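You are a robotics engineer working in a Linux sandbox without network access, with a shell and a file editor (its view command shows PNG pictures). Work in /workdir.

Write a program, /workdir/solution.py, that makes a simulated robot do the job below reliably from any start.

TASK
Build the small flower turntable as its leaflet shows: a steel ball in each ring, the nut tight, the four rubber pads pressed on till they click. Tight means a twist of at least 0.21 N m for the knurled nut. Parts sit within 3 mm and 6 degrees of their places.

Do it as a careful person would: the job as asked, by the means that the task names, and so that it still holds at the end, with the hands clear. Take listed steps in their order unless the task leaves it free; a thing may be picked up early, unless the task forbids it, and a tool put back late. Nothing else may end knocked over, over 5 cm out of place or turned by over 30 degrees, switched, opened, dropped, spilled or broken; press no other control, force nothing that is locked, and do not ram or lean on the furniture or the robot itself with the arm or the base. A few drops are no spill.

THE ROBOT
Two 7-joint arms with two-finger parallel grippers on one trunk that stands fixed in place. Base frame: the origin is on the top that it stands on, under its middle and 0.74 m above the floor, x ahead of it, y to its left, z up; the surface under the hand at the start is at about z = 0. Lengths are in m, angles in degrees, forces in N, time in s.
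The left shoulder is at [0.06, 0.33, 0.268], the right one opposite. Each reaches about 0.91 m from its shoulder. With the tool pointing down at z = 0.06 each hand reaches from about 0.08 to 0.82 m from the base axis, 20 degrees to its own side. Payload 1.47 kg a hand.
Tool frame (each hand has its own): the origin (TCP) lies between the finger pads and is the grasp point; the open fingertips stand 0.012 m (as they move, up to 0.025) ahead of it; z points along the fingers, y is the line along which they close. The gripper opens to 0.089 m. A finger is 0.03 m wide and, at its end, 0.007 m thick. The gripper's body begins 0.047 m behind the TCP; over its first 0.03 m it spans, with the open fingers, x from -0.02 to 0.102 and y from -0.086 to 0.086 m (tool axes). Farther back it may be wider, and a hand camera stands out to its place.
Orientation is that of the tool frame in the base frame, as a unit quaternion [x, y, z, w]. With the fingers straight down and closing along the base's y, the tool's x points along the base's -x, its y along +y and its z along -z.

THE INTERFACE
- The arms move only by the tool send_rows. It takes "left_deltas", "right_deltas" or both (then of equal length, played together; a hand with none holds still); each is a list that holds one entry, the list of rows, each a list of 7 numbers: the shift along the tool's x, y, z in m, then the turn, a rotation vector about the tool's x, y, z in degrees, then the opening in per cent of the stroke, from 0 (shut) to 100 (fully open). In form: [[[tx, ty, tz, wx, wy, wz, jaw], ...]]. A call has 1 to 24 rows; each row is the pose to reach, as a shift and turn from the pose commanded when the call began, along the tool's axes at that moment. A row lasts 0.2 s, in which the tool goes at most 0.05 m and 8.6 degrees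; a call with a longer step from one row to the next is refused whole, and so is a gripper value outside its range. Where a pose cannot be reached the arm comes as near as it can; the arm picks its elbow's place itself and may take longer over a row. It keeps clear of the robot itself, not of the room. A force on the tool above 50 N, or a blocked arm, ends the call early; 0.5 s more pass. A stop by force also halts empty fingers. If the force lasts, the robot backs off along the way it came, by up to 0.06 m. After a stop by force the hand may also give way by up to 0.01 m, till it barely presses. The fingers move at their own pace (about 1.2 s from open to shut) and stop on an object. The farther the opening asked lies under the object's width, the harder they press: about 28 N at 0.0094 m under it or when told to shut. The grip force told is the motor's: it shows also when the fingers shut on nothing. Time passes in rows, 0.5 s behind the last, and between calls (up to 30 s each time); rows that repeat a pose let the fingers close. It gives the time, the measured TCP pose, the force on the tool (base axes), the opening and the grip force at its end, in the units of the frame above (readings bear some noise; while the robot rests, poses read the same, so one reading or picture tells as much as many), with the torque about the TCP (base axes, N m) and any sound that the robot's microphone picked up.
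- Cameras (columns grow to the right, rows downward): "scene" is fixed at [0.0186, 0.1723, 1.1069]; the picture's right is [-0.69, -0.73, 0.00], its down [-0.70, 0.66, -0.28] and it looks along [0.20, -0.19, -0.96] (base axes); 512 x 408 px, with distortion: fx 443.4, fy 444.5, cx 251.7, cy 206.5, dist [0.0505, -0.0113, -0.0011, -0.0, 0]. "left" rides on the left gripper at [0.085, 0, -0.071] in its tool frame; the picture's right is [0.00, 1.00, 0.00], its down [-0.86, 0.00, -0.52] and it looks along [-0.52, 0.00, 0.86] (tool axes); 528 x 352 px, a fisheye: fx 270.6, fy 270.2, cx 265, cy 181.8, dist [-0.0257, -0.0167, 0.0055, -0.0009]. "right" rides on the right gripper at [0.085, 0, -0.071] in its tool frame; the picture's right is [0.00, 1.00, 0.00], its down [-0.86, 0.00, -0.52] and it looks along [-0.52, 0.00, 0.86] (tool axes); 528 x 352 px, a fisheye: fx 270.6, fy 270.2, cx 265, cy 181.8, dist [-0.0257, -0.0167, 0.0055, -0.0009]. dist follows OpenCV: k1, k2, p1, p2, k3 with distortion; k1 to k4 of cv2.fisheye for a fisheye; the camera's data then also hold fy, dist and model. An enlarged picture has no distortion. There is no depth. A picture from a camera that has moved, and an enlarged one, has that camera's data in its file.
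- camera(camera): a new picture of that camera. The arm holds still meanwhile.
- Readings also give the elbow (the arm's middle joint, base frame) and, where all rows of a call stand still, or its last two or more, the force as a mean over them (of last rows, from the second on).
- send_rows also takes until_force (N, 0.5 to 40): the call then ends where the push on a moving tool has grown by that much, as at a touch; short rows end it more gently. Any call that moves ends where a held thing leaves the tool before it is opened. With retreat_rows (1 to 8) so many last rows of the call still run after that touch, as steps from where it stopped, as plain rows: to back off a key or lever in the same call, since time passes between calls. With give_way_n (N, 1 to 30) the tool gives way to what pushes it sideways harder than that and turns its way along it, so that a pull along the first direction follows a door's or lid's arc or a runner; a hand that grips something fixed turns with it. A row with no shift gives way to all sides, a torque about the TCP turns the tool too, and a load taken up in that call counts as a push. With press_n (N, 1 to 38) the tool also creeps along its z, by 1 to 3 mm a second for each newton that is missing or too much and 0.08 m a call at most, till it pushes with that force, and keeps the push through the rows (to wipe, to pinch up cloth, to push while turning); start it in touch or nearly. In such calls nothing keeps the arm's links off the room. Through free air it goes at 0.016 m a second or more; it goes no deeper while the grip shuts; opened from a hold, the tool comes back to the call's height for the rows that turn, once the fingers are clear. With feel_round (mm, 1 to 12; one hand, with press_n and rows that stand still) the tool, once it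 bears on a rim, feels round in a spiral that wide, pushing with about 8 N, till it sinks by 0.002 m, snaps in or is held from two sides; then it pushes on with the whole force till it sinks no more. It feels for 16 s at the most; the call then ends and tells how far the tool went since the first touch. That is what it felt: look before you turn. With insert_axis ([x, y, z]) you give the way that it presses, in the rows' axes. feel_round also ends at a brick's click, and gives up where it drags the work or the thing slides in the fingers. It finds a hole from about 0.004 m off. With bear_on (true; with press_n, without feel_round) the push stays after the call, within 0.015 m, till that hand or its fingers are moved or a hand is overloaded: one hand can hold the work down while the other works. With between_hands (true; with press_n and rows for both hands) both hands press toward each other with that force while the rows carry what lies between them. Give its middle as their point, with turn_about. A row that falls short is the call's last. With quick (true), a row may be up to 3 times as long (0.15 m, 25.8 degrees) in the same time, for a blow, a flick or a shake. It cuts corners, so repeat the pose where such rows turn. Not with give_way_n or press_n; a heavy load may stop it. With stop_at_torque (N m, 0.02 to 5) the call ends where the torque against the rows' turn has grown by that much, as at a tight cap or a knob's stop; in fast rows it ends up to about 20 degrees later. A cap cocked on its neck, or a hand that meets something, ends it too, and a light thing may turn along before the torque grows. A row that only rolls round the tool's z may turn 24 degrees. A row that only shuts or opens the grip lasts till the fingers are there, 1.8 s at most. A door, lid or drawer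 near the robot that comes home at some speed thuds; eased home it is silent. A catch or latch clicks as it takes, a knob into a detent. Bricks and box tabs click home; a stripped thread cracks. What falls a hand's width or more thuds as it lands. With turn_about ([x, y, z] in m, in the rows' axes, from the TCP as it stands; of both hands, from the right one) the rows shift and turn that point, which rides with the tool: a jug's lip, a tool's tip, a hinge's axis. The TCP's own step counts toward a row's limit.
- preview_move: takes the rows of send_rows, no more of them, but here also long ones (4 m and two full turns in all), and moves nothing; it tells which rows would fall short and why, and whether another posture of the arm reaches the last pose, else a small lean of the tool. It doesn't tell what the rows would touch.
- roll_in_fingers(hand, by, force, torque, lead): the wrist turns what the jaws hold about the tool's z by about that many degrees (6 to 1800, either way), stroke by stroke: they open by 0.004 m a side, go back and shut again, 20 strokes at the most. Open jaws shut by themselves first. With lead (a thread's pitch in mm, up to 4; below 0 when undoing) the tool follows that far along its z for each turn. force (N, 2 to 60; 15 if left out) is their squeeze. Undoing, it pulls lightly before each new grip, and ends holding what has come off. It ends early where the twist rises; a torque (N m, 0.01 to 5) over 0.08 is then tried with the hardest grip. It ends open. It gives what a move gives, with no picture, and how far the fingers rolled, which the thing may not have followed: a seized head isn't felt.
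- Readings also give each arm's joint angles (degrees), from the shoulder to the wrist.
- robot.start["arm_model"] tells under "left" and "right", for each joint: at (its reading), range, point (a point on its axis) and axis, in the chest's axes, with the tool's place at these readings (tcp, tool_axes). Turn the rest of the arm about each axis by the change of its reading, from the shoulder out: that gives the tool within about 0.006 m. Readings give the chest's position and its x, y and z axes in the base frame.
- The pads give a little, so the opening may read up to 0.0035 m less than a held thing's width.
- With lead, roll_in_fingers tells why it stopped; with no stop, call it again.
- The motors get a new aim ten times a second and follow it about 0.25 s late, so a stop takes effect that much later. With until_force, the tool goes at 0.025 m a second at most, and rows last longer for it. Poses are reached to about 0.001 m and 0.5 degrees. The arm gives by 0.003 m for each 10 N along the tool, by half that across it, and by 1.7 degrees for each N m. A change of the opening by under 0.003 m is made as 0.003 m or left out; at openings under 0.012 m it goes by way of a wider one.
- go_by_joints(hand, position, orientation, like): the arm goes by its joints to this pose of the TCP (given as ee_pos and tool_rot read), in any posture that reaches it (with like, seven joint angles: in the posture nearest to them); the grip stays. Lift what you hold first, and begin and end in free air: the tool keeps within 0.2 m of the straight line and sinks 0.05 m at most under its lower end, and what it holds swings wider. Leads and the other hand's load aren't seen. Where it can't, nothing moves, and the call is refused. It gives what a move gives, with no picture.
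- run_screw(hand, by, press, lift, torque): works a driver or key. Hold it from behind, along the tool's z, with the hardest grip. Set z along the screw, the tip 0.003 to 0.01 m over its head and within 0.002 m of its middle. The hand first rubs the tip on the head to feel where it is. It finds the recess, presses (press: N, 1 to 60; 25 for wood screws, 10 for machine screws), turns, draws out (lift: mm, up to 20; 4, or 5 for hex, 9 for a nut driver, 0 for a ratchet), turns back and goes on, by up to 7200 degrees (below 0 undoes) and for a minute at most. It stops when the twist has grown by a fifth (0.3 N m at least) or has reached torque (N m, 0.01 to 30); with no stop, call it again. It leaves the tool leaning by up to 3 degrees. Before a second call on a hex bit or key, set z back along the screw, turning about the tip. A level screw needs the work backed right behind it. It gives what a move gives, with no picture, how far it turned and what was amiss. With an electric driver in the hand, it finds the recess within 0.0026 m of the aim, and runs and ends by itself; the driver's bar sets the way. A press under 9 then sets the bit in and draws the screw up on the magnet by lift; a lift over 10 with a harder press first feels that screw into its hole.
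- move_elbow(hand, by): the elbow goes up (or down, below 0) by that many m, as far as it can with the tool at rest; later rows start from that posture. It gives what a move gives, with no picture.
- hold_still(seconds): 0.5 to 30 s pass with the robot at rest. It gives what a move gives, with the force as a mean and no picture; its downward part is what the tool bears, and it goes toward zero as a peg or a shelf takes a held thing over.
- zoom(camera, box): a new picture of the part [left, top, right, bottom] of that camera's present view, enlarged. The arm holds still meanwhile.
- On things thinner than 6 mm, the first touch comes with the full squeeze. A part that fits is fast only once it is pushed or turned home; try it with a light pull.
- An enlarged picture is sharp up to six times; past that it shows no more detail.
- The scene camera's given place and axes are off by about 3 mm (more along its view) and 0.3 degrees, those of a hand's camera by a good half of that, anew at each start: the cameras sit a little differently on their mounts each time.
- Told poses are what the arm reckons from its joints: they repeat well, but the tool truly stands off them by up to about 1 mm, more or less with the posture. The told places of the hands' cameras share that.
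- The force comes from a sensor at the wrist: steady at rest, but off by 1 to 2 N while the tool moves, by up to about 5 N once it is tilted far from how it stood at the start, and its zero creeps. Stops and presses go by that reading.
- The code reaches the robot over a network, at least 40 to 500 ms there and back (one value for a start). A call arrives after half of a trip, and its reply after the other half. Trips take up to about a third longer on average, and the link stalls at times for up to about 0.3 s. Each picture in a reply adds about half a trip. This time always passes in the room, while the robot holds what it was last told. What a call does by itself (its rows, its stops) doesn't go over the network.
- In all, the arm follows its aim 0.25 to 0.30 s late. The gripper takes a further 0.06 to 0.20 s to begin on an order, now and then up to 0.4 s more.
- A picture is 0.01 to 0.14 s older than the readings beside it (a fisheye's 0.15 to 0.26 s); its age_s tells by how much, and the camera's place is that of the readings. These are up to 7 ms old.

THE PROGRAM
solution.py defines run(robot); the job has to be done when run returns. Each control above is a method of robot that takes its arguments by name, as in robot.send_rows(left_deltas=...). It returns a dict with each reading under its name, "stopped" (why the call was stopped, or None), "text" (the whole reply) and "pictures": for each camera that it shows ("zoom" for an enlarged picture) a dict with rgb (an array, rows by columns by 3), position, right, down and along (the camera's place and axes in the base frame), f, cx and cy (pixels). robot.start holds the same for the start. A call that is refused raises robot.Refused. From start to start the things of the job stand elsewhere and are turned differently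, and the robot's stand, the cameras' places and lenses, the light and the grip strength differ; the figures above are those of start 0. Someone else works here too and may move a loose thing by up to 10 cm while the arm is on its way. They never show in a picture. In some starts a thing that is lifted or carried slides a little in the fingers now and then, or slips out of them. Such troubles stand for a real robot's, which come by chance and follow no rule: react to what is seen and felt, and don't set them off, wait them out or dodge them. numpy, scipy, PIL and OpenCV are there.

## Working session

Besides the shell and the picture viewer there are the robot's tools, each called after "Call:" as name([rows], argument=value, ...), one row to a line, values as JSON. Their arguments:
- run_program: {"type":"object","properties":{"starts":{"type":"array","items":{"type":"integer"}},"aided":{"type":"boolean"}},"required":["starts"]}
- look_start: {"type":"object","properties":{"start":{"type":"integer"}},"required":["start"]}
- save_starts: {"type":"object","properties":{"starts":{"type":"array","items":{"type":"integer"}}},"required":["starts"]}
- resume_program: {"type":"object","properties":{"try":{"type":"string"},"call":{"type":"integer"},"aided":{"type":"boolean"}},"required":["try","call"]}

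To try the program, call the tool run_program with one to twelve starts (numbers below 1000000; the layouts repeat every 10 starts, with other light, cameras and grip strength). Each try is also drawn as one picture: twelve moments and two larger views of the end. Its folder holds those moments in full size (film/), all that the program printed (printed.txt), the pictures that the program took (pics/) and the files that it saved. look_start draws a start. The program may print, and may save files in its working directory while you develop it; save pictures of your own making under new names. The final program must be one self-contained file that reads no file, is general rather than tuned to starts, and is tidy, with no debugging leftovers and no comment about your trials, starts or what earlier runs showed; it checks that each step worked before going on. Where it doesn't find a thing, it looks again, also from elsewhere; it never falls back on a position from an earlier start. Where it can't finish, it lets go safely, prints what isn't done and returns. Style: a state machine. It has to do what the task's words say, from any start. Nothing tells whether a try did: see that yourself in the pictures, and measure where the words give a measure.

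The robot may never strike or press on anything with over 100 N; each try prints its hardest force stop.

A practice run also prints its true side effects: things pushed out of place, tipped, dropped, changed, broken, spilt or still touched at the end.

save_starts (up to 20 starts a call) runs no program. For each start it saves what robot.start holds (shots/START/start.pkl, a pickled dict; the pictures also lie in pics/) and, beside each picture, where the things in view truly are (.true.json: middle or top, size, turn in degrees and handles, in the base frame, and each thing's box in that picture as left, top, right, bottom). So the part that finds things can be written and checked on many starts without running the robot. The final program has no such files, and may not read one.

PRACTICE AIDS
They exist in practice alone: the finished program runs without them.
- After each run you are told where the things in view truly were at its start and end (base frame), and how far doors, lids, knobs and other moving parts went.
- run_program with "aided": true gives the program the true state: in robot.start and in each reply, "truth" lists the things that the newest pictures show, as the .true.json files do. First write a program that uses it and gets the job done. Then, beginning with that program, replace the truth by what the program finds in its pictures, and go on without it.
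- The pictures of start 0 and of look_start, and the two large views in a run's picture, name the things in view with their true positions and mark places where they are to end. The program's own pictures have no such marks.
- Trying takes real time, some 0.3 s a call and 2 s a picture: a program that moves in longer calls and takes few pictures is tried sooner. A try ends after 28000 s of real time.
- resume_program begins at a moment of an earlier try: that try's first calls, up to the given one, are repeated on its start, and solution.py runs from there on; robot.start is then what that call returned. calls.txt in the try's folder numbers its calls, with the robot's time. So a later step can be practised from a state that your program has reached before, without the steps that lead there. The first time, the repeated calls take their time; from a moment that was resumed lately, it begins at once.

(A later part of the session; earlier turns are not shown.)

Call:
run_program(starts=[30,27,22,31,29])

```text
start 30: the program ran to its end; ended at 361 s after 196 calls; force stops 1, the hardest at 50 N; side effects: none; picture: runs/024_start30/film.png
truly, at the start (base frame, m): green spindle base middle [0.258, 0.118, 0.035], turned -81.0 degrees; brass bush middle [0.428, 0.004, 0.015], turned -106.0 degrees; ball cage middle [0.259, -0.103, 0.005], turned -79.0 degrees; steel ball middle [0.149, -0.256, 0.019], turned -95.0 degrees; steel ball middle [0.191, -0.26, 0.019], turned -95.0 degrees; steel ball middle [0.233, -0.263, 0.019], turned -95.0 degrees; steel ball middle [0.275, -0.267, 0.019], turned -95.0 degrees; steel ball middle [0.146, -0.298, 0.019], turned -95.0 degrees; steel ball middle [0.188, -0.302, 0.019], turned -95.0 degrees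; steel ball middle [0.229, -0.305, 0.019], turned -95.0 degrees; steel ball middle [0.271, -0.309, 0.019], turned -95.0 degrees; plywood disc middle [0.265, 0.382, 0.012], turned -100.0 degrees; thick washer middle [0.422, -0.065, 0.004], turned -100.0 degrees; knurled nut middle [0.429, -0.149, 0.006], turned -58.0 degrees; rubber pad middle [0.402, 0.201, 0.013], turned -77.0 degrees; rubber pad middle [0.446, 0.329, 0.013], turned -95.0 degrees
truly, at the end (base frame, m): green spindle base middle [0.258, 0.119, 0.035], turned -80.0 degrees; brass bush middle [0.258, 0.119, 0.035], turned -104.0 degrees; ball cage middle [0.257, 0.119, 0.025], turned -59.0 degrees; steel ball middle [0.157, -0.255, 0.019], turned -95.0 degrees; steel ball middle [0.199, -0.258, 0.019], turned -95.0 degrees; steel ball middle [0.241, -0.262, 0.019], turned -95.0 degrees; steel ball middle [0.282, -0.265, 0.019], turned -95.0 degrees; steel ball middle [0.153, -0.297, 0.019], turned -95.0 degrees; steel ball middle [0.195, -0.3, 0.019], turned -95.0 degrees; steel ball middle [0.237, -0.304, 0.019], turned -95.0 degrees; steel ball middle [0.279, -0.307, 0.019], turned -95.0 degrees; plywood disc middle [0.265, 0.382, 0.012], turned -100.0 degrees; thick washer middle [0.422, -0.065, 0.004], turned -100.0 degrees; knurled nut middle [0.429, -0.149, 0.006], turned -58.0 degrees; rubber pad middle [0.402, 0.201, 0.013], turned -77.0 degrees; rubber pad middle [0.446, 0.329, 0.013], turned -95.0 degrees
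PICK: the fingers didn't close on the bush.
The bush isn't where it was; looking for it.
APPROACH: there is no room or reach for the hand.
APPROACH: there is no room or reach for the hand.
APPROACH: there is no room or reach for the hand.
APPROACH: there is no room or reach for the hand.
APPROACH: there is no room or reach for the hand.
APPROACH: there is no room or reach for the hand.
APPROACH: there is no room or reach for the hand.
APPROACH: there is no room or reach for the hand.
APPROACH: there is no room or reach for the hand.
Not done: ball (8 to go), disc (1 to go), washer (1 to go), nut (1 to go), pad (4 to go), tightening the nut, pressing the pads home.

start 27: the program ran to its end; ended at 860 s after 422 calls; force stops 0; side effects: none; picture: runs/024_start27/film.png
truly, at the start (base frame, m): green spindle base middle [0.337, -0.051, 0.035], turned -89.0 degrees; brass bush middle [0.464, -0.084, 0.015], turned -116.0 degrees; ball cage middle [0.213, -0.251, 0.005], turned -99.0 degrees; steel ball middle [0.247, -0.383, 0.019], turned -101.0 degrees; steel ball middle [0.288, -0.391, 0.019], turned -101.0 degrees; steel ball middle [0.33, -0.4, 0.019], turned -101.0 degrees; steel ball middle [0.371, -0.408, 0.019], turned -101.0 degrees; steel ball middle [0.239, -0.424, 0.019], turned -101.0 degrees; steel ball middle [0.28, -0.433, 0.019], turned -101.0 degrees; steel ball middle [0.321, -0.441, 0.019], turned -101.0 degrees; steel ball middle [0.362, -0.449, 0.019], turned -101.0 degrees; plywood disc middle [0.3, 0.204, 0.012], turned -88.0 degrees; thick washer middle [0.397, -0.199, 0.004], turned -105.0 degrees; knurled nut middle [0.441, -0.323, 0.006], turned -121.0 degrees; rubber pad middle [0.472, 0.057, 0.013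], turned -100.0 degrees; rubber pad middle [0.454, 0.188, 0.013], turned -128.0 degrees
truly, at the end (base frame, m): green spindle base middle [0.335, -0.051, 0.035], turned -91.0 degrees; ball cage middle [0.336, -0.051, 0.025], turned -72.0 degrees; plywood disc middle [0.335, -0.051, 0.047], turned -116.0 degrees; thick washer middle [0.336, -0.051, 0.053], turned -80.0 degrees; knurled nut middle [0.335, -0.051, 0.063], turned 150.0 degrees; rubber pad middle [0.356, -0.113, 0.061], turned -106.0 degrees; rubber pad middle [0.398, -0.03, 0.061], turned -155.0 degrees; rubber pad middle [0.273, -0.072, 0.061], turned -176.0 degrees; rubber pad middle [0.314, 0.012, 0.061], turned -173.0 degrees; potted bay middle [0.345, -0.646, 0.253], turned -5.0 degrees
The turntable is built.

start 22: the program ran to its end; ended at 893 s after 436 calls; force stops 0; side effects: none; picture: runs/024_start22/film.png
truly, at the start (base frame, m): green spindle base middle [0.311, -0.052, 0.035], turned -88.0 degrees; brass bush middle [0.478, -0.138, 0.015], turned -96.0 degrees; ball cage middle [0.3, -0.25, 0.005], turned -86.0 degrees; steel ball middle [0.295, -0.376, 0.019], turned -130.0 degrees; steel ball middle [0.327, -0.402, 0.019], turned -130.0 degrees; steel ball middle [0.36, -0.429, 0.019], turned -130.0 degrees; steel ball middle [0.392, -0.456, 0.019], turned -130.0 degrees; steel ball middle [0.268, -0.408, 0.019], turned -130.0 degrees; steel ball middle [0.3, -0.435, 0.019], turned -130.0 degrees; steel ball middle [0.333, -0.462, 0.019], turned -130.0 degrees; steel ball middle [0.365, -0.488, 0.019], turned -130.0 degrees; plywood disc middle [0.301, 0.227, 0.012], turned -104.0 degrees; thick washer middle [0.478, -0.179, 0.004],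 turned -91.0 degrees; knurled nut middle [0.482, -0.303, 0.006], turned -106.0 degrees; rubber pad middle [0.464, 0.024, 0.013], turned -112.0 degrees; rubber pad middle [0.48, 0.189, 0.013], turned -91.0 degrees
truly, at the end (base frame, m): green spindle base middle [0.31, -0.052, 0.035], turned -88.0 degrees; ball cage middle [0.31, -0.052, 0.025], turned -60.0 degrees; plywood disc middle [0.31, -0.052, 0.047], turned -150.0 degrees; thick washer middle [0.309, -0.052, 0.053], turned 156.0 degrees; knurled nut middle [0.31, -0.052, 0.063], turned -110.0 degrees; rubber pad middle [0.293, -0.116, 0.061], turned -148.0 degrees; rubber pad middle [0.246, -0.036, 0.061], turned -136.0 degrees; rubber pad middle [0.374, -0.069, 0.061], turned -145.0 degrees; rubber pad middle [0.326, 0.012, 0.061], turned -117.0 degrees; potted bay middle [0.344, -0.647, 0.253], turned 0.0 degrees
MOUNT: the disc has slid in the fingers.
The turntable is built.

start 31: the program ran to its end; ended at 890 s after 444 calls; force stops 0; side effects: none; picture: runs/024_start31/film.png
truly, at the start (base frame, m): green spindle base middle [0.243, 0.013, 0.035], turned -86.0 degrees; brass bush middle [0.4, -0.14, 0.015], turned -107.0 degrees; ball cage middle [0.204, -0.203, 0.005], turned -87.0 degrees; steel ball middle [0.243, -0.326, 0.019], turned -118.0 degrees; steel ball middle [0.281, -0.346, 0.019], turned -118.0 degrees; steel ball middle [0.318, -0.365, 0.019], turned -118.0 degrees; steel ball middle [0.355, -0.384, 0.019], turned -118.0 degrees; steel ball middle [0.224, -0.363, 0.019], turned -118.0 degrees; steel ball middle [0.261, -0.383, 0.019], turned -118.0 degrees; steel ball middle [0.298, -0.402, 0.019], turned -118.0 degrees; steel ball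 middle [0.336, -0.422, 0.019], turned -118.0 degrees; plywood disc middle [0.23, 0.264, 0.012], turned -93.0 degrees; thick washer middle [0.329, -0.164, 0.004], turned -106.0 degrees; knurled nut middle [0.437, -0.228, 0.006], turned -65.0 degrees; rubber pad middle [0.385, 0.173, 0.013], turned -68.0 degrees; rubber pad middle [0.402, 0.236, 0.013], turned -91.0 degrees
truly, at the end (base frame, m): green spindle base middle [0.242, 0.013, 0.035], turned -86.0 degrees; ball cage middle [0.244, 0.013, 0.025], turned -75.0 degrees; plywood disc middle [0.243, 0.013, 0.047], turned -122.0 degrees; thick washer middle [0.242, 0.013, 0.053], turned -75.0 degrees; knurled nut middle [0.242, 0.013, 0.063], turned -44.0 degrees; rubber pad middle [0.179, -0.002, 0.061], turned 57.0 degrees; rubber pad middle [0.308, 0.028, 0.061], turned -117.0 degrees; rubber pad middle [0.258, -0.051, 0.061], turned -141.0 degrees; rubber pad middle [0.228, 0.078, 0.061], turned -163.0 degrees; potted bay middle [0.294, -0.597, 0.253], turned 0.0 degrees
The turntable is built.

start 29: the program ran to its end; ended at 856 s after 441 calls; force stops 0; side effects: none; picture: runs/024_start29/film.png
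truly, at the start (base frame, m): green spindle base middle [0.247, 0.072, 0.035], turned -91.0 degrees; brass bush middle [0.385, -0.069, 0.015], turned -122.0 degrees; ball cage middle [0.149, -0.12, 0.005], turned -96.0 degrees; steel ball middle [0.306, -0.273, 0.019], turned -127.0 degrees; steel ball middle [0.34, -0.298, 0.019], turned -127.0 degrees; steel ball middle [0.373, -0.323, 0.019], turned -127.0 degrees; steel ball middle [0.407, -0.348, 0.019], turned -127.0 degrees; steel ball middle [0.281, -0.306, 0.019], turned -127.0 degrees; steel ball middle [0.315, -0.332, 0.019], turned -127.0 degrees; steel ball middle [0.348, -0.357, 0.019], turned -127.0 degrees; steel ball middle [0.382, -0.382, 0.019], turned -127.0 degrees; plywood disc middle [0.248, 0.289, 0.012], turned -93.0 degrees; thick washer middle [0.339, -0.114, 0.004], turned -80.0 degrees; knurled nut middle [0.428, -0.181, 0.006], turned -93.0 degrees; rubber pad middle [0.408, 0.205, 0.013], turned -67.0 degrees; rubber pad middle [0.439, 0.28, 0.013], turned -116.0 degrees
truly, at the end (base frame, m): green spindle base middle [0.246, 0.072, 0.035], turned -91.0 degrees; brass bush middle [0.247, 0.072, 0.034], turned -141.0 degrees; ball cage middle [0.247, 0.072, 0.025], turned -104.0 degrees; plywood disc middle [0.246, 0.072, 0.047], turned -106.0 degrees; thick washer middle [0.246, 0.072, 0.053], turned 114.0 degrees; knurled nut middle [0.246, 0.072, 0.063], turned -104.0 degrees; rubber pad middle [0.214, 0.13, 0.061], turned -92.0 degrees; rubber pad middle [0.188, 0.04, 0.061], turned -85.0 degrees; rubber pad middle [0.304, 0.104, 0.061], turned -147.0 degrees; rubber pad middle [0.277, 0.014, 0.061], turned -172.0 degrees; potted bay middle [0.294, -0.547, 0.253], turned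 0.0 degrees; bay pot middle [0.3, -0.558, 0.138], turned 0.0 degrees
MOUNT: the washer slipped out of the fingers.
The turntable is built.
```

```bash
cd /workdir; n=$(grep -n "^== slide" runs/024_start30/log.txt | head -1 | cut -d: -f1); sed -n "$n,$((n+28))p" runs/024_start30/log.txt | grep -v glint | cut -c1-220; echo; grep -E "walls" runs/024_start27/log.txt; grep -E " r (send|go_by)" runs/024_start27/log.txt | sed -E 's/.*p=\[ *([-0-9.]+) +([-0-9.]+) +([-0-9.]+) *\].*out=([0-9.]+).*/\4 \2 &/' | sort -rn | head -4 | cut -c1-150;  sed -n 1,12p runs/024_start27/log.txt | cut -c1-150
```

```text
== slide ball t=224.0
   230.2 r send_ n=24  p=[ 275.2 -181.5   96.5] gap=88.7 F=[0.0, 0.2, -0.1] sw=-22 q4,7=[167, -31] out=0.425  
   233.5 r send_ n=13  p=[ 279.5 -288.1   73.5] gap=88.7 F=[-0.1, -0.2, -0.1] sw=-40 q4,7=[176, -2] out=0.383  
    fit#48 ball block score 0.94 at [ 210.33 -283.33    0.  ] moved [0.33 0.67 0.  ] yaw 85.4 tilt 0.0
   235.1 r send_ n=3  p=[ 279.3 -288.8   37.8] gap=88.7 F=[-0.5, 0.0, 0.1] sw=-43 q4,7=[177, -3] out=0.390  
   235.9 r send_ n=1  p=[ 280.4 -289.1   38.5] gap=88.7 F=[-0.1, -0.1, 0.1] sw=-42 q4,7=[177, -3] out=0.391  
   239.2 r send_ n=13 {'until_force': 3.0} p=[ 280.5 -289.1   13.2] gap=88.7 F=[0.0, 0.1, 0.0] sw=-45 q4,7=[177, -3] out=0.398  
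   240.4 r send_ n=1  p=[ 281.3 -288.9   15.8] gap=80.1 F=[-0.7, -1.0, 6.3] sw=-45 q4,7=[177, -3] out=0.397  
   241.7 r send_ n=7 {'until_force': 15} p=[ 289.1 -286.8   15.9] gap=80.1 F=[0.6, 0.0, 1.0] sw=-47 q4,7=[176, -2] out=0.397 stopped in row 3 (right hand): the force on the tool passed its limit at 50 N (the reading 
   242.9 r send_ n=1  p=[ 288.9 -286.9   15.6] gap=88.7 F=[0.0, 0.2, -0.1] sw=-48 q4,7=[176, -2] out=0.397  
   244.6 r send_ n=5  p=[ 288.4 -286.8   65.6] gap=88.7 F=[-0.1, -0.1, -0.2] sw=-41 q4,7=[175, -2] out=0.386  
== approach ball t=244.6
!! APPROACH: there is no room or reach for the hand.
== recover ball t=244.6
   245.5 r send_ n=1  p=[ 288.5 -286.9   65.4] gap=88.7 F=[0.1, -0.1, -0.4] sw=-41 q4,7=[174, -2] out=0.386  
   247.6 r send_ n=7  p=[ 288.6 -287.2  140.8] gap=88.7 F=[0.0, 0.0, 0.0] sw=-35 q4,7=[168, -2] out=0.376  
== calibrate ball t=247.6
== inspect ball t=247.6
   251.3 r send_ n=15  p=[258.7 117.9 160.3] gap=88.7 F=[-0.1, 0.1, -0.1] sw=-56 q4,7=[118, 35] out=0.370  
    fit#49 base score 0.77 at [258.69 118.02   0.46] moved [-0.31  0.37 -0.01] yaw -2.9 tilt 0.0
    fit#50 cage score 0.88 at [257.32 118.97  20.17] moved [ 0.63 -1.05 -0.3 ] yaw 30.7 tilt 0.0

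    walls (np.float64(-0.6439999999999999), np.float64(0.5560000000000012))
0.520 -219.7    149.9 r send_ n=2  p=[ 329.7 -219.7  399.7] gap=26.0 F=[-0.4, -0.3, 0.2] sw=50 q4,7=[119, -60] out=0.520  
0.513 -210.2    148.9 r send_ n=24  p=[ 330.6 -210.2  398.3] gap=26.0 F=[0.1, 0.0, -0.1] sw=46 q4,7=[119, -50] out=0.513  
0.488 -219.5    430.0 r send_ n=18  p=[ 330.1 -219.5  400.2] gap=24.4 F=[-0.7, -0.6, 0.1] sw=28 q4,7=[119, -66] out=0.488  
0.469 -220.4    696.9 r send_ n=12  p=[ 328.8 -220.4  399.6] gap=42.0 F=[-0.4, -0.7, 0.5] sw=15 q4,7=[119, -70] out=0.469  
== survey bush t=0.0
     1.4 r send_ n=1  p=[ 185.6 -595.8  394.4] gap=88.8 F=[0.0, -0.1, 0.0] sw=-78 q4,7=[120, 112] out=0.291  
     2.2 r send_ n=1  p=[ 185.5 -595.7  419.8] gap=88.8 F=[-0.2, -0.8, -0.3] sw=-78 q4,7=[114, 112] out=0.298  
     7.1 r go_by n=0  p=[ 300.1 -330.3  520.2] gap=88.8 F=[-0.3, -0.5, 0.4] sw=-20 q4,7=[95, -96] out=0.399  
     7.9 l send_ n=1  p=[461.8 -31.5 305.3] gap=88.8 F=[0.0, 0.0, 0.2] sw=28 q4,7=[89, -137] out=0.359  
     9.2 l send_ n=3  p=[461.6 -31.2 419.2] gap=88.8 F=[-0.2, -0.2, -0.3] sw=27 q4,7=[62, -136] out=0.341  
    11.8 l go_by n=0  p=[300.5 329.3 520.4] gap=88.8 F=[0.1, 0.1, 0.4] sw=-21 q4,7=[95, -96] out=0.398  
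    13.3 r go_by n=0  p=[319.5 -67.9 352.9] gap=88.8 F=[-0.5, -0.2, 0.1] sw=-22 q4,7=[124, -66] out=0.420  
    14.7 r go_by n=0  p=[ 319.9 -241.3  354.8] gap=88.8 F=[0.0, -0.2, -0.5] sw=-20 q4,7=[132, -90] out=0.395  
    16.8 r go_by n=0  p=[ 320.2 -394.4  358. ] gap=88.8 F=[-0.5, -0.6, -0.4] sw=-23 q4,7=[129, -111] out=0.381  
    19.2 r go_by n=0  p=[ 299.8 -330.   519.9] gap=88.8 F=[-0.4, -0.4, -0.2] sw=-28 q4,7=[95, -98] out=0.389  
    21.5 l go_by n=0  p=[320.   68.7 353.6] gap=88.8 F=[-0.5, 0.1, -0.2] sw=-21 q4,7=[124, -66] out=0.421  
```

```bash
cd /workdir; n=$(grep -n "has slid" runs/024_start22/log.txt | head -1 | cut -d: -f1); sed -n "$((n-12)),$((n+1))p" runs/024_start22/log.txt | cut -c1-170; n=$(grep -n "slipped" runs/024_start29/log.txt | head -1 | cut -d: -f1); sed -n "$((n-5)),$((n+1))p" runs/024_start29/log.txt | cut -c1-190; grep -E "fit.*washer|^== search" runs/024_start29/log.txt | sed -n '2,12p'; ls runs/024_start27/film | head -20
```

```text
   431.3 l send_ n=3  p=[300.8 227.7  48.6] gap=52.1 F=[-0.4, 0.3, 0.4] sw=-21 q4,7=[170, -91] out=0.416  
   432.2 l send_ n=1  p=[301.2 227.4  48.7] gap=52.1 F=[0.0, 0.0, -0.1] sw=-21 q4,7=[170, -91] out=0.416  
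   433.1 l send_ n=1  p=[300.7 226.6  48.7] gap=52.1 F=[0.1, -0.1, -0.3] sw=-20 q4,7=[170, -92] out=0.417  
   436.9 l send_ n=16 {'until_force': 3.0} p=[300.4 226.8  22.4] gap=52.1 F=[-0.3, 0.3, 1.0] sw=-24 q4,7=[170, -90] out=0.413 stopped in row 16 (left hand): TOUCH; the co
   437.8 l send_ n=1  p=[300.5 228.   26.1] gap=52.1 F=[0.1, 0.0, -0.1] sw=-22 q4,7=[171, -92] out=0.414  
   439.3 l send_ n=1  p=[300.3 228.1  26.1] gap=36.0 F=[0.4, 0.0, 0.2] sw=-22 q4,7=[171, -92] out=0.414  
   440.4 l send_ n=2  p=[299.9 227.6  42.2] gap=36.0 F=[0.3, -0.1, -2.1] sw=-20 q4,7=[171, -92] out=0.417  
== mount disc t=440.4
   444.3 l send_ n=16  p=[311.  -51.4 101.7] gap=36.0 F=[0.1, 0.2, -2.4] sw=-17 q4,7=[130, -88] out=0.362  
   445.2 l send_ n=1  p=[311.  -51.1 102.6] gap=36.0 F=[-0.1, 0.3, -2.2] sw=-17 q4,7=[130, -88] out=0.363  
   448.5 l send_ n=13 {'until_force': 3.0} p=[311.  -50.8  77.9] gap=36.0 F=[0.1, -0.1, -2.2] sw=-15 q4,7=[130, -85] out=0.355  
    fit#68 disc score 0.23 at [310.26 -51.26  52.25] moved [-0.21 -0.19  0.01] yaw 28.1 tilt 0.4
!! MOUNT: the disc has slid in the fingers.
== recover disc t=448.5
   455.2 r send_ n=1  p=[ 339.  -114.7   26.3] gap=39.6 F=[0.0, -0.6, -0.2] sw=-25 q4,7=[153, -8] out=0.400  
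   456.7 r send_ n=1  p=[ 339.1 -114.6   26.4] gap=27.6 F=[0.1, -0.6, -0.1] sw=-25 q4,7=[153, -8] out=0.400  
   457.7 r send_ n=2  p=[ 338.4 -114.1   42.5] gap=27.6 F=[-0.1, -0.5, -0.8] sw=-26 q4,7=[153, -12] out=0.401  
== mount washer t=457.7
   460.8 r send_ n=12  p=[247.8  72.4 124.9] gap=17.6 F=[0.1, -0.5, -0.4] sw=-24 q4,7=[131, -11] out=0.372 stopped in row 12 (right hand): the held thing left the tool; the commanded pose is
!! MOUNT: the washer slipped out of the fingers.
== recover washer t=460.8
    fit#71 washer score 0.27 at [247.16  70.84  50.16] moved [-0.84 -0.76  0.35] yaw 0.0 tilt 0.0
== search washer t=464.2
    fit#72 washer score 0.57 at [268.6   41.38  47.97] moved [-0.3   0.18 -0.03] yaw 1.0 tilt 0.0
    fit#73 washer score 0.58 at [268.55  41.42  48.02] moved [ 2.45 -0.48  0.02] yaw 0.2 tilt 0.0
    fit#74 washer score 0.59 at [268.57  41.43  48.1 ] moved [ 0.37 -2.57  0.1 ] yaw -1.6 tilt 0.0
    fit#75 washer score 0.58 at [268.61  41.4   47.96] moved [ 0.41  0.2  -0.04] yaw 1.4 tilt 0.0
    fit#76 washer score 0.20 at [278.92  67.03  48.4 ] moved [0.62 0.23 0.4 ] yaw -0.1 tilt 0.0
    fit#77 washer score 0.16 at [279.    70.74  47.96] moved [-0.7  -1.66 -0.04] yaw -8.2 tilt 0.0
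    fit#78 washer score 0.19 at [280.98  65.6   48.68] moved [-0.12 -0.5   0.68] yaw 0.1 tilt 0.0
    fit#79 washer score 0.14 at [278.74  70.7   47.96] moved [-0.26 -1.7  -0.04] yaw 7.1 tilt 0.0
    fit#80 washer score 0.22 at [216.28  72.57  47.95] moved [-0.32 -0.03 -0.05] yaw -7.7 tilt 0.0
00_0s.png
01_25s.png
02_83s.png
03_109s.png
04_139s.png
05_185s.png
06_251s.png
07_310s.png
08_388s.png
09_480s.png
10_726s.png
11_860s.png
```

```bash
cd /workdir; ls; wc -l src/*.py; cat src/10_geometry.py src/20_shapes.py
```

```text
__pycache__
dev
pics
runs
shots
solution.py
src
start0
  104 src/10_geometry.py
  153 src/20_shapes.py
  203 src/30_vision.py
  119 src/40_terrain.py
  254 src/50_arm.py
  748 src/60_job.py
 1581 total
"""Builds the small flower turntable as its leaflet shows.

Order of work: bush, cage, eight balls, disc, washer, nut, four pads. Parts are found with the
hand cameras by fitting their outlines to enlarged pictures; heights are felt with the fingertips.
Lengths are in m, angles in degrees, forces in N.
"""
import itertools
from dataclasses import dataclass, field, replace
from enum import Enum, auto
from functools import cached_property, lru_cache

import cv2
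import numpy as np
from scipy.ndimage import gaussian_filter1d
from scipy.optimize import least_squares
from scipy.spatial.transform import Rotation

ORIGIN = np.zeros(3)
UP = np.array([0.0, 0.0, 1.0])
FINGERS_DOWN = np.diag([-1.0, 1.0, -1.0])


class Trouble(Exception):
    """One attempt at a step has gone wrong; the step may be tried again."""


# ---------------------------------------------------------------- geometry

def vec(*values):
    return np.array(values, float)


def norm(v):
    return np.linalg.norm(v, axis=-1)


def unit(v):
    return v / np.maximum(norm(v), 1e-12)[..., None]


def turn(x=0.0, y=0.0, z=0.0):
    """The matrix of a rotation vector in degrees."""
    return cv2.Rodrigues(np.radians(vec(x, y, z)))[0]


def turn_vector(R):
    return Rotation.from_matrix(R).as_rotvec(degrees=True)


def bearing(v):
    return np.degrees(np.arctan2(v[1], v[0]))


def polar(radius, angle, z=0.0):
    return vec(radius * np.cos(np.radians(angle)), radius * np.sin(np.radians(angle)), z)


def wrap(angle, period=360.0):
    return (angle + period / 2) % period - period / 2


def swing(a, b):
    """The shortest rotation that takes the unit vector a to b."""
    axis = np.cross(a, b)
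    if norm(axis) < 1e-9:
        return np.eye(3) if a @ b > 0 else turn(x=180)
    return turn(*unit(axis) * np.degrees(np.arctan2(norm(axis), a @ b)))


def tool_axes(yaw, lean=0.0):
    """Fingers down, camera towards the robot at yaw 0; a positive lean lowers the camera."""
    return turn(z=yaw) @ turn(y=-lean) @ FINGERS_DOWN


@dataclass
class Pose:
    p: np.ndarray
    R: np.ndarray = field(default_factory=lambda: np.eye(3))

    def __matmul__(self, other):
        if isinstance(other, Pose):
            return Pose(self @ other.p, self.R @ other.R)
        return np.asarray(other) @ self.R.T + self.p

    def inv(self):
        return Pose(-self.p @ self.R, self.R.T)

    def shifted(self, shift):
        return Pose(self.p + shift, self.R)

    def at_height(self, z):
        return Pose(vec(*self.p[:2], z), self.R)

    @property
    def yaw(self):
        """The turn about the upright that is left when the tilt is taken out."""
        axis = self.R[:, 2]
        return bearing((swing(axis, UP if axis[2] > 0 else -UP) @ self.R)[:, 1]) - 90

    @property
    def tilt(self):
        return np.degrees(np.arccos(np.clip(self.R[2, 2], -1, 1)))


# ---------------------------------------------------------------- the parts' shapes

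def ring_points(radius, z=0.0, count=None):
    count = count or int(np.clip(radius * 5000, 28, 120))
    angles = np.linspace(0, 2 * np.pi, count, endpoint=False)
    return np.c_[radius * np.cos(angles), radius * np.sin(angles), np.full(count, z)]


def circle(radius, z, at=(0, 0, 0), facing=UP):
    """A line on a flat face: its points, its directions there and the way the face looks."""
    points = ring_points(radius, z)
    return points + at, unit(np.cross(UP, points)), facing


def line(a, b, facing=UP):
    a, b = vec(*a), vec(*b)
    count = int(np.clip(norm(b - a) / 0.002, 4, 30))
    points = np.linspace(a, b, 2 * count + 1)[1::2]
    return points, np.tile(unit(b - a), (count, 1)), facing


def rectangle(x0, x1, y0, y1, z, corner=0.0):
    return ([line((x0 + corner, y, z), (x1 - corner, y, z)) for y in (y0, y1)]
            + [line((x, y0 + corner, z), (x, y1 - corner, z)) for x in (x0, x1)])


def corners(low, high):
    return vec(*itertools.product(*zip(low, high)))


def turned_edges(profile, eye):
    """Outline and creases of a convex turned solid; profile lists (radius, z) from the foot up."""
    closed = vec((0, profile[0][1]), *profile, (0, profile[-1][1]))
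    normals = unit(np.diff(closed, axis=0)[:, ::-1] * (1, -1))
    for i, (radius, z) in enumerate(profile):
        points = ring_points(radius, z)
        outwards = unit(points * (1, 1, 0))
        below, above = (((n[0] * outwards + n[1] * UP) * (eye - points)).sum(1) > 0 for n in normals[i:i + 2])
        shown = (below | above) if normals[i] @ normals[i + 1] < 0.8 else (below != above)
        yield points[shown], np.cross(UP, outwards)[shown]
    for (r0, z0), (r1, z1), n in zip(profile, profile[1:], normals[1:]):
        cosine = (n[0] * r0 - n[1] * (eye[2] - z0)) / max(n[0] * norm(eye[:2]), 1e-9)
        if abs(cosine) < 1 and z1 - z0 > 0.003:
            for side in (-1, 1):
                angle = bearing(eye) + side * np.degrees(np.arccos(cosine))
                yield line(polar(r0, angle, z0), polar(r1, angle, z1))[:2]


def drum(radius, foot, top, chamfer=0.0):
    if not chamfer:
        return [(radius, foot), (radius, top)]
    return [(radius, foot), (radius, top - chamfer), (radius - chamfer, top)]


@dataclass(eq=False)
class Shape:
    """A thing as it stands: the origin is in the middle of its foot and z points up."""
    name: str
    colour: str
    radius: float
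    height: float
    solids: list = field(default_factory=list)      # (profile, place of its axis)
    lines: list = field(default_factory=list)
    face: np.ndarray = None                         # points at which the colour shows
    period: float = 0.0                             # the turn after which it looks the same; 0 if round
    slabs: list = field(default_factory=list)       # corner points of further convex pieces

    def edges(self, eye):
        """Points on the edges that show from eye, and the edges' directions there."""
        found = [(points + at, along) for profile, at in self.solids
                 for points, along in turned_edges(profile, eye - at)]
        found += [(points, along) for points, along, facing in self.lines if (eye - points[0]) @ facing > 0]
        return tuple(np.concatenate(column) for column in zip(*found))

    @cached_property
    def pieces(self):
        """The corner points of each convex piece."""
        return self.slabs + [np.concatenate([ring_points(r, z, 32) for r, z in profile]) + at
                             for profile, at in self.solids]

    def points(self, pose):
        return pose @ np.concatenate(self.pieces)

    def middle(self, pose):
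        return pose @ (UP * self.height / 2)

    def resting(self, place, R):
        """The pose with the axes R in which the middle is over place and the lowest point level with it."""
        turned = Pose(ORIGIN, R)
        return turned.shifted(place - vec(*self.middle(turned)[:2], self.points(turned)[:, 2].min()))


class MirrorBall(Shape):
    """Besides its faint outline, a polished ball shows where the mirrored table ends."""

    def edges(self, eye):
        middle = UP * self.radius
        view = unit(eye - middle)
        outline = ring_points(1.0, count=40) @ swing(UP, view).T
        horizon = unit(view + unit(ring_points(1.0, -0.05, count=40)))
        loops = [middle + self.radius * loop for loop in (outline, horizon)]
        return np.concatenate(loops), unit(np.concatenate([np.roll(p, -1, 0) - np.roll(p, 1, 0) for p in loops]))


def sleeve(name, colour, radius, height, bore, chamfer=0.0):
    profile = drum(radius, chamfer, height, chamfer)
    if chamfer:
        profile.insert(0, (radius - chamfer, 0))
    bores = [circle(r, z, facing=facing) for r in {bore, bore + chamfer} for z, facing in ((height, UP), (0, -UP))]
    return Shape(name, colour, radius, height, [(profile, ORIGIN)], bores, ring_points((radius + bore) / 2, height, 12))


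BASE_TOP, DISC_TOP, PEG_TOP, SPINDLE_TOP = 0.020, 0.048, 0.059, 0.069
RINGS = [polar(0.060, 45 * i) for i in range(8)]
PEGS = [polar(0.066, 45 + 90 * i) for i in range(4)]
POCKETS = [vec(x, y, 0.011) for x in (-0.021, 0.021) for y in (-0.063, -0.021, 0.021, 0.063)]

BASE = Shape("base", "plain", 0.095, BASE_TOP,
             solids=[(drum(0.095, 0, BASE_TOP, 0.001), ORIGIN), (drum(0.004, BASE_TOP, SPINDLE_TOP, 0.001), ORIGIN)],
             lines=[circle(0.0479, BASE_TOP), circle(0.0721, BASE_TOP)],
             face=ring_points(0.060, BASE_TOP, 16))
CAGE = Shape("cage", "plain", 0.072, 0.009, period=45,
             solids=[(drum(0.017, 0, 0.009), ORIGIN)] + [(drum(0.012, 0, 0.009), at) for at in RINGS],
             slabs=[corners((0, -0.003, 0), (0.05, 0.003, 0.006)) @ turn(z=45 * i).T for i in range(8)],
             lines=[circle(0.0095, 0.009)] + [circle(0.00875, 0.009, at) for at in RINGS]
             + [line(*vec((0.018, y, 0.006), (0.047, y, 0.006)) @ turn(z=45 * i).T)
                for i in range(8) for y in (-0.003, 0.003)],
             face=np.concatenate([ring_points(r, 0.009, 8) for r in (0.013, 0.025, 0.040)]))
DISC_FACE = Shape("disc", "wood", 0.095, 0.012, period=180,
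                  solids=[(drum(0.095, 0, 0.012), ORIGIN)],
                  lines=rectangle(-0.018, 0.018, 0.018, 0.043, 0.012, 0.005)
                  + rectangle(-0.018, 0.018, -0.043, -0.018, 0.012, 0.005),
                  face=ring_points(0.086, 0.012, 16))
DISC = replace(DISC_FACE, lines=DISC_FACE.lines + [circle(0.0095, 0.012)],
               solids=DISC_FACE.solids + [(drum(0.004, 0.012, 0.023, 0.0012), at) for at in PEGS])
TRAY = Shape("ball block", "wood", 0.090, 0.014, period=180,
             slabs=[corners((-0.040, -0.082, 0), (0.040, 0.082, 0.014))],
             lines=rectangle(-0.040, 0.040, -0.082, 0.082, 0.014),
             face=vec(*itertools.product((-0.034, 0, 0.034), (-0.075, -0.042, 0, 0.042, 0.075), (0.014,))))
BALL = MirrorBall("ball", "plain", 0.008, 0.016, face=ring_points(0.003, 0.014, 6),
                  solids=[([(0.001, 0), (0.008, 0.005), (0.008, 0.011), (0.001, 0.016)], ORIGIN)])
PAD = Shape("pad", "black", 0.012, 0.025,
            solids=[([(0.012, 0)] + [tuple(vec(0.008, 0.021) + polar(0.004, 22.5 * i)[:2]) for i in range(5)], ORIGIN)],
            lines=[circle(0.004, 0, facing=-UP)],
            face=ring_points(0.006, 0.025, 8))
BUSH = sleeve("bush", "brass", 0.009, 0.029, 0.00435, 0.0005)
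WASHER = sleeve("washer", "plain", 0.014, 0.008, 0.0044, 0.0005)
NUT = Shape("nut", "brass", 0.0146, 0.012,
            solids=[([(0.012, 0), (0.0146, 0.002), (0.0146, 0.012)], ORIGIN)],
            lines=[circle(0.0043, 0.012)],
            face=ring_points(0.009, 0.012, 12))
```

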